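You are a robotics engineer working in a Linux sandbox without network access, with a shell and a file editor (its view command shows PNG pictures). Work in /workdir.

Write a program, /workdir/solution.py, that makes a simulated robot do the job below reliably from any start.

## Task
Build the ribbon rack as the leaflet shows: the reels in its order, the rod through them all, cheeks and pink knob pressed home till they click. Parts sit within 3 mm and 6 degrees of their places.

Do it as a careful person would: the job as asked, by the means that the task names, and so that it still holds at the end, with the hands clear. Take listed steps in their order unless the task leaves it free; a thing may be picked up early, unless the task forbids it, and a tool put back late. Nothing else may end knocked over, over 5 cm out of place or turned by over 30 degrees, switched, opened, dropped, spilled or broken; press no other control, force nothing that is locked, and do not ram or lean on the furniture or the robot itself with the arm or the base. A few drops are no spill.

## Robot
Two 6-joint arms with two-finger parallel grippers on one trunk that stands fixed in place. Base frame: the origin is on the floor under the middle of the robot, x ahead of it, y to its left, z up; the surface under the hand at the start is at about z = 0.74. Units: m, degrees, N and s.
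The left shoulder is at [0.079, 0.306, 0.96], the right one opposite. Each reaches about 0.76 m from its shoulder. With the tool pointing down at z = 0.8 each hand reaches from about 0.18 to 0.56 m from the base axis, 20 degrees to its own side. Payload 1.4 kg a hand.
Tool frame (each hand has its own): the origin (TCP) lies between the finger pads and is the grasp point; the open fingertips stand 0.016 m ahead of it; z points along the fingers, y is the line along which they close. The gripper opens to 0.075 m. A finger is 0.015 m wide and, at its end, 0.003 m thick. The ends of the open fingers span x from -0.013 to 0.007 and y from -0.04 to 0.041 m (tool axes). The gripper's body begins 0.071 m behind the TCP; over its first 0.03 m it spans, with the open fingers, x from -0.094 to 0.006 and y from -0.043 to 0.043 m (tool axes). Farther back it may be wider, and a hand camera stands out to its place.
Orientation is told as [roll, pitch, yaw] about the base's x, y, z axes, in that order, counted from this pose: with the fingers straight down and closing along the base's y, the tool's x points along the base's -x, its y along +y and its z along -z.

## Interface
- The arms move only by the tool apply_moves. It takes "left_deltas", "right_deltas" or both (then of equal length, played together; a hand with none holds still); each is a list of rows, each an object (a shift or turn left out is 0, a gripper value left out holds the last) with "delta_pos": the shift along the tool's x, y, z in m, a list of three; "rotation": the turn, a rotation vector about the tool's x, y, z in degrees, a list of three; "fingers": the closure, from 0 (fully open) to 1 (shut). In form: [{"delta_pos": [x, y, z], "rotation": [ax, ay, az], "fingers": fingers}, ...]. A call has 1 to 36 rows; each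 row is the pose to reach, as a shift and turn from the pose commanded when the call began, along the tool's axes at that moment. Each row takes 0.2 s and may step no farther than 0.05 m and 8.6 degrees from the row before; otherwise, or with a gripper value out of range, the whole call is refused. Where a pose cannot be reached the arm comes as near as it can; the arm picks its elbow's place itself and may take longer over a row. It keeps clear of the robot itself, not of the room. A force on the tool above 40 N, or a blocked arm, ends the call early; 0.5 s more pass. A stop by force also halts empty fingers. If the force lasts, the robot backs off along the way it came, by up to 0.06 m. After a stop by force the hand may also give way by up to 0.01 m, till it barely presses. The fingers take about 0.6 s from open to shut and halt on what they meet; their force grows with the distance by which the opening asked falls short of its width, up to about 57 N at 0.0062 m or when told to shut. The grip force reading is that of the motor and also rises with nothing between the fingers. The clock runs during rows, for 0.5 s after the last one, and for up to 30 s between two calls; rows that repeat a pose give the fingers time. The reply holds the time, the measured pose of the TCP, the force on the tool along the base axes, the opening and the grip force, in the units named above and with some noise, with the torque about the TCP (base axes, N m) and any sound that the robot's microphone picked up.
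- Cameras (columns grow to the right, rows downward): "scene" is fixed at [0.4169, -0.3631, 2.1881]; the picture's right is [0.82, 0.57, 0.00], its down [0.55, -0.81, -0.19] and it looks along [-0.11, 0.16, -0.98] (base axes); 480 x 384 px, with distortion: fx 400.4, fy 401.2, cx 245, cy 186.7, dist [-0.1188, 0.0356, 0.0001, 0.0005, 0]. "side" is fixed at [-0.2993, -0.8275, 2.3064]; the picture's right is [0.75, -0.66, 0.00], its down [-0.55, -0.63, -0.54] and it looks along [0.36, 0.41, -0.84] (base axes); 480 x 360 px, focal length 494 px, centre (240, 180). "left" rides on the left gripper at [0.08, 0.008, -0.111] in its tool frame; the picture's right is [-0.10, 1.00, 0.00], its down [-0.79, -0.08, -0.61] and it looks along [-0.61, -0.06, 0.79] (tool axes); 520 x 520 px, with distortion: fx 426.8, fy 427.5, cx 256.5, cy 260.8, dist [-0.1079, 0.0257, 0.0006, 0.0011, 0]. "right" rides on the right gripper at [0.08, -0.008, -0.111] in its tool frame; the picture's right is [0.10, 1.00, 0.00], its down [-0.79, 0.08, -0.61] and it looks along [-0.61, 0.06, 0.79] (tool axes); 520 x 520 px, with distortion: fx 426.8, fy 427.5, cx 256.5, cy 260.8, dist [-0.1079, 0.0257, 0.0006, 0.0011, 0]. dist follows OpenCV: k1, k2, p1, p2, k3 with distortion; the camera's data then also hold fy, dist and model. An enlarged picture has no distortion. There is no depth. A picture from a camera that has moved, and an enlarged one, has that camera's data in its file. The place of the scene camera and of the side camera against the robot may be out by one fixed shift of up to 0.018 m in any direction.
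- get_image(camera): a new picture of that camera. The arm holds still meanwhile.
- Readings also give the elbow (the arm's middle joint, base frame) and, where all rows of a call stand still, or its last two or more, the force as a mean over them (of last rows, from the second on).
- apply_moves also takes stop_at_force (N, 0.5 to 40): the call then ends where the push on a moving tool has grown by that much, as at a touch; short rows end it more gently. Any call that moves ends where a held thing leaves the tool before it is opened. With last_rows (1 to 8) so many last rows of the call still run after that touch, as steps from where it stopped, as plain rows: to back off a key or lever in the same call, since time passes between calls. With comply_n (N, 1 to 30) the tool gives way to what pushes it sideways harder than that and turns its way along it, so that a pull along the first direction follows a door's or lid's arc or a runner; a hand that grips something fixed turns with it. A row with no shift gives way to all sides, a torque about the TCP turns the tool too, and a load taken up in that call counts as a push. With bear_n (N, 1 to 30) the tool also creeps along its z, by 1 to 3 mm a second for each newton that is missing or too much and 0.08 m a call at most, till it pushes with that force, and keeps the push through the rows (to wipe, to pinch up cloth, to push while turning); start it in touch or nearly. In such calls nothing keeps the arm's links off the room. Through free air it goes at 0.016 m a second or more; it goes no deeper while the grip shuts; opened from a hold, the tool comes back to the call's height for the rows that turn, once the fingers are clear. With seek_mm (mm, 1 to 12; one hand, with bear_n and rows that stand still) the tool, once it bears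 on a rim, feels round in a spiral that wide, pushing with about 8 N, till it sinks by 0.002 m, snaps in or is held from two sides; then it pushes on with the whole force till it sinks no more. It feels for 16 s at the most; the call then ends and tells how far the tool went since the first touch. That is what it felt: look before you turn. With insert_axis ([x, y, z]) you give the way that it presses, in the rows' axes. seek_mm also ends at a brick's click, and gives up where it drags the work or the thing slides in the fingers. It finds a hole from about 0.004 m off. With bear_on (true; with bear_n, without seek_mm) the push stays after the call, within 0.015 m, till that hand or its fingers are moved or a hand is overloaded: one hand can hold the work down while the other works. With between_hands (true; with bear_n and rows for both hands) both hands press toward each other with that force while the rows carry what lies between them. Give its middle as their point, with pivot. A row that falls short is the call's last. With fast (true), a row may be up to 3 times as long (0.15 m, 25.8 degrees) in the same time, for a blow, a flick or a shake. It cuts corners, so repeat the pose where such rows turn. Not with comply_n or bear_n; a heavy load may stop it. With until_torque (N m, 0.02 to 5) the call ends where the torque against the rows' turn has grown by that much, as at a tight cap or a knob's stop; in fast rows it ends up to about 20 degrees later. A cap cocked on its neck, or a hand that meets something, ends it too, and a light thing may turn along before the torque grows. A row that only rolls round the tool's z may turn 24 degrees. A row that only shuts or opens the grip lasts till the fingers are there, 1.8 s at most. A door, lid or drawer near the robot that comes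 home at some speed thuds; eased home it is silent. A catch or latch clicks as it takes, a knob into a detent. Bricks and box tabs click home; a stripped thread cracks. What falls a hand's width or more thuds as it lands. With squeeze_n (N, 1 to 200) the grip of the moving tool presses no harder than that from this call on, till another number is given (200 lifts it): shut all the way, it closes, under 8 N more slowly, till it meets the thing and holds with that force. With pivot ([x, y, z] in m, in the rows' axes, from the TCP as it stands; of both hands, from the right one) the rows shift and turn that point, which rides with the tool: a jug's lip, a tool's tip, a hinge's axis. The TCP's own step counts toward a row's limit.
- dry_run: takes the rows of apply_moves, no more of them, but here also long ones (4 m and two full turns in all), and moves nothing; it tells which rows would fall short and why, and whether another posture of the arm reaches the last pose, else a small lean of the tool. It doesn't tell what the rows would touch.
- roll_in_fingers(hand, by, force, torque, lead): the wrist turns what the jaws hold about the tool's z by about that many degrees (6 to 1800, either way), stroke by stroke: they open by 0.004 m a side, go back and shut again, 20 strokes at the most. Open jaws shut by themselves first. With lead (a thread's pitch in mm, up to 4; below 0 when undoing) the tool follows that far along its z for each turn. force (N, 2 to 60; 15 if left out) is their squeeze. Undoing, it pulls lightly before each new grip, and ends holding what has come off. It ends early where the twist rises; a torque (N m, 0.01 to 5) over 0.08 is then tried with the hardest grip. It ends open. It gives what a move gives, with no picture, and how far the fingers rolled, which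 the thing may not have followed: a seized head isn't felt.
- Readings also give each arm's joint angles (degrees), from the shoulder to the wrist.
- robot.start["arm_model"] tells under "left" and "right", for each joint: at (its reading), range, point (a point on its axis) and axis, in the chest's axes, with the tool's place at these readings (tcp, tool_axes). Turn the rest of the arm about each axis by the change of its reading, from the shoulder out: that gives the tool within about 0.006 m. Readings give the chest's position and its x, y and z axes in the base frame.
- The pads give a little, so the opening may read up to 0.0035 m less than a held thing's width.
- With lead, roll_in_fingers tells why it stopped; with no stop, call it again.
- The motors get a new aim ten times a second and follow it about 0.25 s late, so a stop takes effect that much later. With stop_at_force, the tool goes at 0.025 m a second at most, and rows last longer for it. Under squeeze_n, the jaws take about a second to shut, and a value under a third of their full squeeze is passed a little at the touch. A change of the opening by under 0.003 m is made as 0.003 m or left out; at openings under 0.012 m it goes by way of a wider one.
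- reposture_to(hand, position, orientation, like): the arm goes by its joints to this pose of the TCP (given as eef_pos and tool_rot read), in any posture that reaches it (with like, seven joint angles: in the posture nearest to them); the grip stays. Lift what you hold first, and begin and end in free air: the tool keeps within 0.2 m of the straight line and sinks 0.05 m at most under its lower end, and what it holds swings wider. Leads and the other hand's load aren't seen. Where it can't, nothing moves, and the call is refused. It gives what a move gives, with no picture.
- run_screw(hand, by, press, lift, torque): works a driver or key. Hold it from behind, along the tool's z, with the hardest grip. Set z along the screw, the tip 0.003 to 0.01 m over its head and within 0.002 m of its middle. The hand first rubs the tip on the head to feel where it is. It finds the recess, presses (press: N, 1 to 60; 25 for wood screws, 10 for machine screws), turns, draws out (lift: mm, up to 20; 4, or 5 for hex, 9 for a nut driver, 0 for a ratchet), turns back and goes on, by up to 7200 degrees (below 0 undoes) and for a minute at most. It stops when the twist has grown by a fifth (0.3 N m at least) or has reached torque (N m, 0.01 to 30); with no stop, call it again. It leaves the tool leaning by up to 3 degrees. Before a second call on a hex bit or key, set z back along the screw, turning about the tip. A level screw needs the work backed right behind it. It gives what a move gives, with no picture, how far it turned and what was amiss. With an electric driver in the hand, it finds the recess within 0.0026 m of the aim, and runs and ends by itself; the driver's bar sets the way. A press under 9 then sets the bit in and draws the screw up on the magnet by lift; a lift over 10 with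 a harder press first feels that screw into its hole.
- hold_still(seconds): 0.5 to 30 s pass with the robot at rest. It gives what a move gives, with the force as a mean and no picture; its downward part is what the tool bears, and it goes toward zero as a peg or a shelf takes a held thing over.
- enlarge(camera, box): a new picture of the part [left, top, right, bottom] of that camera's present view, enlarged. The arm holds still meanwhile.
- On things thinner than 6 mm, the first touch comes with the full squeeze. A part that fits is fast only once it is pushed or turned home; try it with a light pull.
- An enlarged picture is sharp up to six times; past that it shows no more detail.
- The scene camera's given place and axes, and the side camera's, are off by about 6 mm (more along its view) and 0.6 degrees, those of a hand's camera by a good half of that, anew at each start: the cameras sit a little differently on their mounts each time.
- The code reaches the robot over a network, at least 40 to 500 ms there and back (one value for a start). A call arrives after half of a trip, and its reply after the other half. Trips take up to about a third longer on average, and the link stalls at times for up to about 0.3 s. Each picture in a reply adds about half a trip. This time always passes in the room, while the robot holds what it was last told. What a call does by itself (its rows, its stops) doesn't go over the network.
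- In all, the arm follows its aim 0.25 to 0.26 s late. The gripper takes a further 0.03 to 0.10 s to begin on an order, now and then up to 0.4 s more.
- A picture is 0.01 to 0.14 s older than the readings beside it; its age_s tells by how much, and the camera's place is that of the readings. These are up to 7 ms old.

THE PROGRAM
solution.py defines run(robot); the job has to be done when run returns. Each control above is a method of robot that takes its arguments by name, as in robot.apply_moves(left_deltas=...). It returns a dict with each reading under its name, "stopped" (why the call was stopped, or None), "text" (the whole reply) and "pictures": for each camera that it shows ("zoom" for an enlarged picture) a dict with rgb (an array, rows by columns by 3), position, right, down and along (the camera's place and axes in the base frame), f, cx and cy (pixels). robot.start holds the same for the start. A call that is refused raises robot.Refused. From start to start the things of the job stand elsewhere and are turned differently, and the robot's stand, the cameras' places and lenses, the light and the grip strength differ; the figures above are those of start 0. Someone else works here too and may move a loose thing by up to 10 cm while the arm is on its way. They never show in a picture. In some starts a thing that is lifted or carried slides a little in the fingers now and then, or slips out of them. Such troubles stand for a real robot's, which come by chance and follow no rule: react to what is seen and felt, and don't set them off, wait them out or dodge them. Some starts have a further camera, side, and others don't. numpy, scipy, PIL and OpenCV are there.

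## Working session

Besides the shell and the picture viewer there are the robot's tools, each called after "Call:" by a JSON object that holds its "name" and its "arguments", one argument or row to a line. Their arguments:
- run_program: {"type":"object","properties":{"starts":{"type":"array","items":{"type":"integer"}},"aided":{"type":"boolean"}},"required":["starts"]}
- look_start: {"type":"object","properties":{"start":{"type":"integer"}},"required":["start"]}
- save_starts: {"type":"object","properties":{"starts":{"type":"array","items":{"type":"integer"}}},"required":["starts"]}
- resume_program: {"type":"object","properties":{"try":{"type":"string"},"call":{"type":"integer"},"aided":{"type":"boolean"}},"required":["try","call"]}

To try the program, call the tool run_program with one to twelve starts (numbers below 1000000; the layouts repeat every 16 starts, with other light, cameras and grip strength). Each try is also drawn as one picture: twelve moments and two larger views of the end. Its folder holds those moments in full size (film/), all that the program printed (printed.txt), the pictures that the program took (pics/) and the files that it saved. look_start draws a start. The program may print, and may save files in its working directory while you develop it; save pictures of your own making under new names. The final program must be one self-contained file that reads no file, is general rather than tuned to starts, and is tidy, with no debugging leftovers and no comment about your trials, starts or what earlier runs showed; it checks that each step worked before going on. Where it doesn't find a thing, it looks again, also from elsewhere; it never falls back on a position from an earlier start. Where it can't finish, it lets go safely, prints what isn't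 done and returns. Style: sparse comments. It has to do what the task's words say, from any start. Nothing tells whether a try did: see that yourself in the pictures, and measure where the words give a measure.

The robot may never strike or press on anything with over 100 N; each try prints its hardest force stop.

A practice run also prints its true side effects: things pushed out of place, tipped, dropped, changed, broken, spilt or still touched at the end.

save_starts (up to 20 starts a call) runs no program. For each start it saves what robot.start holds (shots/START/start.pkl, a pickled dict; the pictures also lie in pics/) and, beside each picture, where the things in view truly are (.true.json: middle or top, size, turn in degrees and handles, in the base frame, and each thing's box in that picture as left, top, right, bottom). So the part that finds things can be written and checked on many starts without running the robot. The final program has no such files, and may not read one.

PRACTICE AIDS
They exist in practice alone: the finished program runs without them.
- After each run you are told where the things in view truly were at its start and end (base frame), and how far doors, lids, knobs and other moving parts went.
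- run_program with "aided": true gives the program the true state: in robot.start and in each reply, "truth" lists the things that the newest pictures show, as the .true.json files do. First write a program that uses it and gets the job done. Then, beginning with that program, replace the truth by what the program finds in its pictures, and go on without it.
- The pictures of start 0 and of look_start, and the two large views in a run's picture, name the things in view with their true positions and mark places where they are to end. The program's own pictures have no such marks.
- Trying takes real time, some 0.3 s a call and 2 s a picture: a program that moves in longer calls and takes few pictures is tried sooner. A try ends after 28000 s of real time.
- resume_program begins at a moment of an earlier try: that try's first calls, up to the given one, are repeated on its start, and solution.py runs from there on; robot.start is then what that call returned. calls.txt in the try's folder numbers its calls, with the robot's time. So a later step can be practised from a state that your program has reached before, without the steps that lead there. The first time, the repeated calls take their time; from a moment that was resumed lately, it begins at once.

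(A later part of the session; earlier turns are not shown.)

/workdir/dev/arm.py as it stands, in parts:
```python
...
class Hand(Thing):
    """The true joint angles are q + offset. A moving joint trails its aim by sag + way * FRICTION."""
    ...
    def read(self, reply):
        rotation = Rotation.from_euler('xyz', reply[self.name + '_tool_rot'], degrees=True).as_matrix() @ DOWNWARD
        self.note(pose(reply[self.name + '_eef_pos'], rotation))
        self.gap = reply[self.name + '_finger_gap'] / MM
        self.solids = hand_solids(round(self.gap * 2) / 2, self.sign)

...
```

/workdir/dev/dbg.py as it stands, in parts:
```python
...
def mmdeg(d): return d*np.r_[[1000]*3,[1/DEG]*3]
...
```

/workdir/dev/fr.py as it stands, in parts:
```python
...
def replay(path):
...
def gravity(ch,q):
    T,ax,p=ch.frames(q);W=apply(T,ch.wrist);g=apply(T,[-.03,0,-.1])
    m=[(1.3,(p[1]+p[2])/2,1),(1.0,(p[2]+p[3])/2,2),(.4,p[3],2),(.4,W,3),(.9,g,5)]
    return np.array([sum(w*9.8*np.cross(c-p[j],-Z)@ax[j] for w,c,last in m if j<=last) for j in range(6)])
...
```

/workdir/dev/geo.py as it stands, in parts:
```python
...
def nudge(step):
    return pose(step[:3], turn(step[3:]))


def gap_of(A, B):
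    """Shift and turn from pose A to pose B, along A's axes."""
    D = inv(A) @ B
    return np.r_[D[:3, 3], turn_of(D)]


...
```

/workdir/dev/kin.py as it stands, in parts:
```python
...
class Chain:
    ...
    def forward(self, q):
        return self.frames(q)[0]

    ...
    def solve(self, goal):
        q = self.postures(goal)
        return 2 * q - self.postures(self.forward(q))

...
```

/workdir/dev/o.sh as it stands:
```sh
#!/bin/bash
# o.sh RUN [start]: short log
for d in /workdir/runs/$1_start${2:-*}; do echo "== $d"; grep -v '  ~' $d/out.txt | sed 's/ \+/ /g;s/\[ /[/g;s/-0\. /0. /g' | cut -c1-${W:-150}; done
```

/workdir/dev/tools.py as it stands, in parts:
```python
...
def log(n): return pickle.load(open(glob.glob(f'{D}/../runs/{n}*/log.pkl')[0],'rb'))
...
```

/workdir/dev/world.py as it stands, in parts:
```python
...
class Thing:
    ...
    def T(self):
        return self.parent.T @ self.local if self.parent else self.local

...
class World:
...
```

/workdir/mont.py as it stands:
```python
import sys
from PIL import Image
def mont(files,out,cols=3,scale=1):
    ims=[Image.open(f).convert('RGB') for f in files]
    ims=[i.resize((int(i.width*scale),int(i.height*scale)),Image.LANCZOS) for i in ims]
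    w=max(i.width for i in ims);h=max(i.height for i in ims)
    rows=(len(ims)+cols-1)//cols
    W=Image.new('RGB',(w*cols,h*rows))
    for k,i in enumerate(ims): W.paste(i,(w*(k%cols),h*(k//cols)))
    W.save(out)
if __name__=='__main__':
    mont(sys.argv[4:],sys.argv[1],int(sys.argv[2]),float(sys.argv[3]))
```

```bash
cd /workdir/dev; cat > fr2.py <<'E'
from fr import *
D={}
for f in sorted(glob.glob('../runs/01[3-8]*/log.pkl')):
    try: d=replay(f)
    except Exception as e: print(f,e);continue
    for x in d: x['g']=gravity(x['chain'],x['q']);x['chain']=None
    D[f.split('/')[2]]=d;print(f,len(d))
pickle.dump(D,open('/tmp/fr.pkl','wb'))
E
python3 fr2.py
cat > fr3.py <<'E'
import pickle,numpy as np
np.set_printoptions(precision=2,suppress=True,linewidth=200)
DEG=np.pi/180
D=pickle.load(open('/tmp/fr.pkl','rb'))
def rob(A,y):
    w=np.ones(len(y))
    for _ in range(20):
        c=np.linalg.solve(A.T@(A*w[:,None])+1e-3*np.eye(A.shape[1]),A.T@(w*y));r=y-A@c;w=1/(1+(r/.25)**2)
    return c,r
for j in range(6):
    print('J',j+1);allr=[]
    for run,d in D.items():
        for side in ('left','right'):
            R=[]
            for x in d:
                A=x['A']
                if x['side']!=side or len(A)<7 or np.abs(A[-1]-A[-4]).max()>1e-4: continue
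                v=(A[-4,j]-A[-7,j])/3/DEG
                if abs(v)<.05 or abs(x['q'][j]-x['q0'][j])<1*DEG: continue
                if np.abs(np.diff(A[:,j]))[-7:].max()>abs(v)*DEG*2: continue
                R.append((v,x['g'][j],(A[-1,j]-x['q'][j])/DEG,*x['g']))
            if len(R)<12: continue
            R=np.array(R);s=np.sign(R[:,0]);c,r=rob(np.c_[np.ones(len(R)),s],R[:,2])
            print('  ',run,side,len(R),c,'g',R[:,1].mean().round(1),'mad',np.median(abs(r)).round(2));allr.append(R)
    R=np.vstack(allr);s=np.sign(R[:,0]);g=R[:,1]
    for name,A in (('const',np.c_[s*0+1,s]),('load',np.c_[s*0+1,s,g,s*abs(g)]),('vel',np.c_[s*0+1,s,g,s*abs(g),s*np.minimum(abs(R[:,0]),2)])):
        c,r=rob(A,R[:,2]);print('   ALL',name,c.round(3),'mad',np.median(abs(r)).round(3))
E
python3 fr3.py
```

```text
../runs/013_start4/log.pkl 32
../runs/014_start13/log.pkl 65
../runs/015_start13/log.pkl 66
../runs/016_start4/log.pkl 66
../runs/017_start12/log.pkl 'delta_pos'
../runs/017_start14/log.pkl 'delta_pos'
../runs/017_start4/log.pkl 'delta_pos'
../runs/018_start11/log.pkl 20
../runs/018_start14/log.pkl 97
../runs/018_start4/log.pkl 120
../runs/018_start8/log.pkl 3
J 1
   018_start14 right 16 [-0.01  0.23] g 0.0 mad 0.18
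   018_start4 left 14 [0.18 0.35] g 0.0 mad 0.18
   018_start4 right 19 [-0.05  0.23] g 0.0 mad 0.15
   ALL const [0.03 0.25] mad 0.188
   ALL load [0.03 0.25 0.   0.  ] mad 0.188
   ALL vel [-0.06  0.5   0.    0.   -0.23] mad 0.121
J 2
   018_start14 left 12 [-0.34  1.74] g 10.8 mad 0.2
   018_start14 right 33 [-0.36  1.72] g 11.2 mad 0.21
   018_start4 left 22 [-0.46  1.58] g 9.5 mad 0.19
   018_start4 right 34 [-0.14  1.48] g 10.2 mad 0.16
   ALL const [-0.3   1.62] mad 0.212
   ALL load [-0.06  0.6  -0.02  0.1 ] mad 0.2
   ALL vel [-0.13  0.74 -0.01  0.09 -0.09] mad 0.216
J 3
   018_start14 left 12 [-0.34  0.91] g 5.3 mad 0.07
   018_start14 right 37 [0.11 0.78] g 5.4 mad 0.33
   018_start4 left 22 [-0.05  1.03] g 4.7 mad 0.21
   018_start4 right 36 [-0.14  0.78] g 4.9 mad 0.18
   ALL const [-0.11  0.83] mad 0.256
   ALL load [-0.77  1.25  0.13 -0.08] mad 0.27
   ALL vel [-0.78  1.28  0.13 -0.09  0.01] mad 0.278
J 4
   014_start13 left 12 [-0.01  1.1 ] g 0.3 mad 0.25
   015_start13 left 19 [0.04 1.2 ] g 0.3 mad 0.15
   018_start14 left 13 [0.07 1.32] g 0.4 mad 0.1
   018_start14 right 39 [-0.08  1.11] g 0.3 mad 0.31
   018_start4 left 27 [-0.03  1.25] g 0.0 mad 0.19
   018_start4 right 31 [0.04 1.16] g 0.0 mad 0.2
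   ALL const [0.01 1.2 ] mad 0.229
   ALL load [ 0.01  1.13 -0.02  0.26] mad 0.22
   ALL vel [ 0.01  1.11 -0.02  0.27  0.02] mad 0.212
J 5
   018_start14 right 13 [-0.01  1.19] g 0.1 mad 0.16
   018_start4 right 15 [-0.08  1.22] g -0.0 mad 0.12
   ALL const [-0.05  1.21] mad 0.123
   ALL load [-0.07  1.12  1.06  2.35] mad 0.105
   ALL vel [-0.1   1.08  1.63  0.59  0.22] mad 0.074
J 6
   018_start14 right 14 [0.   0.57] g 0.0 mad 0.12
   018_start4 left 12 [0.06 0.86] g -0.0 mad 0.11
   018_start4 right 16 [-0.09  0.72] g -0.0 mad 0.12
   ALL const [-0.01  0.72] mad 0.131
   ALL load [-0.01  0.71 -3.49  1.74] mad 0.12
   ALL vel [-0.01  0.69 -3.58  1.73  0.01] mad 0.127
```

```bash
cd /workdir/dev; W=200 ./o.sh 018 11 | head -30; cat > t.py <<'E'
from off import *
L=pickle.load(open('../runs/018_start11/log.pkl','rb'));st=L[0][2]
h=Hand(World(),'left',st);aim=h.q.copy()
for i,(n,k,r) in enumerate(L[1:],1):
    if n!='apply_moves' or 'left_deltas' not in k: continue
    h.read(r);O=h.chain.forward(aim);A=np.array([aim]+[h.chain.solve(O@nudge(np.r_[w['delta_pos'],np.radians(w['rotation'])])) for w in k['left_deltas']]);aim=A[-1]
    if i>len(L)-6: print(i,r['time_s'],len(A),(A-h.q)/DEG if r['stopped'] else (aim-h.q)/DEG,r['left_contact_force'],r['stopped'],mmdeg(gap_of(h.T,h.chain.forward(aim))));print(r['text'][:300] if r['stopped'] else '')
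L=pickle.load(open('../runs/018_start4/log.pkl','rb'));st=L[0][2]
h=Hand(World(),'left',st);aim=h.q.copy()
for i,(n,k,r) in enumerate(L[1:],1):
    if n!='apply_moves' or 'left_deltas' not in k: continue
    h.read(r);O=h.chain.forward(aim);A=np.array([aim]+[h.chain.solve(O@nudge(np.r_[w['delta_pos'],np.radians(w['rotation'])])) for w in k['left_deltas']]);aim=A[-1]
    if 47<i<54: print(i,r['time_s'],len(A),(aim-h.q)/DEG,r['left_contact_force'],r['stopped'],mmdeg(gap_of(h.T,h.chain.forward(aim))))
E
python3 t.py
```

```text
== /workdir/runs/018_start11
[7] station 94 11.0 11.0 [513.1 30.9] 2 [513.1 30.9] 2
[7] route right cheek 1.6 1.6 left yaw 18 lean 40 slope 0 9.8 None
[13] grasped right cheek 9.5 [1. -0.4 0. 0.4 0.3 0.2]
[14] turned 0.8 0
[18] hover [3.5 0.6 5.3 -0.5 -2.1 0.5]
[20] fed [1.9 -0.1 13.3 0.9 -2.9 -0.2]
[23] hover [2.8 0.1 2.6 -0.6 -4. 0.2]
[25] fed [1.2 0.3 11.2 0. -1.6 -0.7]
[28] hover [0.7 -2.4 2.9 -0.3 0. 0.1]
[30] fed [0.3 -0.3 11.2 0.8 -2.5 -0.8]
[33] hover [-1.2 -0.7 -1.3 0. 0.8 -0.3]
[34] ! ['heard: snap']
[35] fed [-0.4 0.2 1. 0.1 0.2 -0.6]
[37] ! ['stops so far: 1', 'stopped in row 5 (left hand): the arm was blocked; the commanded pose is now the measured one']
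[38] ! ['stops so far: 1']
[38] Traceback (most recent call last):
 File "solution.py", line 1412, in run
 Job(robot).build()
 File "solution.py", line 1403, in build
 self.fit_cheek(cheek)
 File "solution.py", line 1308, in fit_cheek
 self.play({hand: np.linspace(hand.aim, aim + hand.give(-force * Z), 5)[1:]})
 File "solution.py", line 783, in play
 raise Setback(reply['stopped'] or 'a pose was out of reach')
<run_path>.Setback: stopped in row 5 (left hand): the arm was blocked; the commanded pose is now the measured one

34 81.7 31 [ 0.1  3.   1.2  0.3  0.4 -0.4] [-4.0, 4.0, 6.8] None [29.1 12.1 23.8 -2.9  3.   2.1]

36 84.8 8 [-0.1  8.7  3.9  6.  -2.  -0.4] [1.8, -2.1, 22.6] None [104.8  53.4  55.2  -9.7  14.8   6.6]

37 86.5 8 [[ 0.1  9.3  4.2  6.  -2.6 -0.4]
 [ 0.1  9.9  4.5  6.5 -2.9 -0.4]
 [ 0.1 10.5  4.8  6.9 -3.1 -0.4]
 [ 0.1 11.1  5.2  7.4 -3.4 -0.4]
 [ 0.1 11.7  5.5  7.9 -3.6 -0.4]
 [ 0.1 11.7  5.5  7.9 -3.6 -0.4]
 [ 0.1 11.7  5.5  7.9 -3.6 -0.4]
 [ 0.1 11.7  5.5  7.9 -3.6 -0.4]] [-4.1, 4.5, 0.7] stopped in row 5 (left hand): the arm was blocked; the commanded pose is now the measured one [143.8  71.1  66.4 -12.3  20.4   8.7]
time_s: 86.5
left_eef_pos: [0.5188, -0.0736, 0.809]
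left_tool_rot: [-2.3, -33.2, 3.0]
left_contact_force: [-4.1, 4.5, 0.7]
left_ft_torque: [-0.02, -0.09, 0.05]
left_finger_gap: 0.0095
left_finger_force: 52.1
left_joint angles: [42.4, 67.6, 0.0, 41.1, 45.0, 111.2, 39.8]
left_elbow: [0.255, 0.122, 1.0
48 100.3 34 [-0.3  1.9  1.9 -2.  -0.8 -0.3] [-1.5, -0.2, 7.5] None [11.2  5.  17.1 -0.5  1.9  0.3]
50 102.9 8 [-0.3  6.   3.8 -1.  -0.7 -0.3] [-0.3, -1.3, 23.5] None [41.3 22.7 41.6 -4.6  7.4  1.2]
51 105.0 8 [-0.3  7.2  4.6 -1.  -0.8 -0.2] [-0.3, 0.0, 27.3] None [51.1 28.4 48.9 -5.8  9.1  1.5]
52 107.0 8 [-0.3  8.5  5.1 -0.8 -0.5 -0.1] [-0.7, -1.0, 32.9] None [60.  34.3 55.3 -7.2 10.6  1.6]
53 108.3 4 [-0.1  0.6  0.   0.5  0.2 -0.1] [-0.2, -0.1, 4.8] None [ 3.2  3.5  3.7 -0.9  0.8  0.2]
```

```bash
cd /workdir; sed -n 1,200p runs/018_start11/out.txt | grep -v scene | sed 's/ \+/ /g' | cut -c1-150 | sed -n 4,45p; python3 mont.py pics/m.png 3 0.75 runs/018_start11/ov_0{16,18,20,23,28,35}.jpg
```

```text
[7] route right cheek 1.6 1.6 left yaw 18 lean 40 slope 0 9.8 None
[9] ~left: frame board=0.70 right cheek=0.94 left cheek=0.78 moved [ 7.8 -7.4 2.3 -0.7 -2.2 -0.9] 0.4s
[11] ~left: frame board=0.68 right cheek=0.99 left cheek=0.76 moved [-0.3 -1. -0.1 0.1 -0. -0.2] 0.2s
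[13] grasped right cheek 9.5 [ 1. -0.4 0. 0.4 0.3 0.2]
[14] turned 0.8 0
[16] ~left: base=0.85 moved [ 3. -4.1 1.4 -0.9 -0.1 0.4] 0.3s
[16] ~left: right cheek=0.78 moved [ 0.4 0.2 -3.2 -0.1 -0.3 -0.1] 0.1s
[18] ~left: base=0.82 moved [-1. -0. -0.3 -0. 0.2 0.1] 0.2s
[18] ~left: right cheek=0.78 moved [ 1.2 -0. -1.2 0.2 -2. 0.5] 0.0s
[18] hover [ 3.5 0.6 5.3 -0.5 -2.1 0.5]
[20] ~left: base=0.85 moved [ 0.3 -0.6 -1.5 0.1 0.1 0. ] 0.3s
[20] ~left: right cheek=0.72 moved [ 0.3 -0. -0.8 0.2 -1.3 -0. ] 0.0s
[20] fed [ 1.9 -0.1 13.3 0.9 -2.9 -0.2]
[23] ~left: base=0.80 moved [ 0. 0.4 1.1 -0.1 -0.1 0.1] 0.2s
[23] ~left: right cheek=0.86 moved [-0.4 -0.2 -1.7 -0.2 -3.6 -0.1] 0.1s
[23] hover [ 2.8 0.1 2.6 -0.6 -4. 0.2]
[25] ~left: base=0.87 moved [-1.2 -1.9 -0.9 0.2 0.1 -0.2] 0.3s
[25] ~left: right cheek=0.93 moved [ 0.3 -0.1 -0.1 -0.1 -1.1 -0.4] 0.0s
[25] fed [ 1.2 0.3 11.2 -0. -1.6 -0.7]
[28] ~left: base=0.83 moved [ 2.2 1.2 1.1 -0.3 -0.1 0.2] 0.2s
[28] ~left: right cheek=0.90 moved [-1.3 0.1 0.4 -0.1 0.2 -0. ] 0.0s
[28] hover [ 0.7 -2.4 2.9 -0.3 0. 0.1]
[30] ~left: base=0.84 moved [-1.1 -0.1 -1.5 0.2 0.1 -0. ] 0.4s
[30] ~left: right cheek=0.92 moved [ 0.4 -0. -0.2 -0. -1.3 -0.2] 0.1s
[30] fed [ 0.3 -0.3 11.2 0.8 -2.5 -0.8]
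[33] ~left: base=0.85 moved [ 1.8 0.7 1.9 -0.2 -0.1 0.2] 0.2s
[33] ~left: right cheek=0.93 moved [-0.8 -0. 0.2 -0.1 0.7 -0.2] 0.1s
[33] hover [-1.2 -0.7 -1.3 -0. 0.8 -0.3]
[34] ! ['heard: snap']
[35] ~left: base=0.85 moved [-1.6 -0.4 -0.8 0.3 0.1 0. ] 0.3s
[35] ~left: right cheek=0.94 moved [-0.4 0.1 0.4 -0.2 0.8 -0.1] 0.0s
[35] fed [-0.4 0.2 1. 0.1 0.2 -0.6]
[37] ! ['stops so far: 1', 'stopped in row 5 (left hand): the arm was blocked; the commanded pose is now the measured one']
[38] ! ['stops so far: 1']
[38] Traceback (most recent call last):
 File "solution.py", line 1412, in run
 Job(robot).build()
 ~~~~~~~~~~~~~~~~^^
 File "solution.py", line 1403, in build
 self.fit_cheek(cheek)
 ~~~~~~~~~~~~~~^^^^^^^
 File "solution.py", line 1308, in fit_cheek
```

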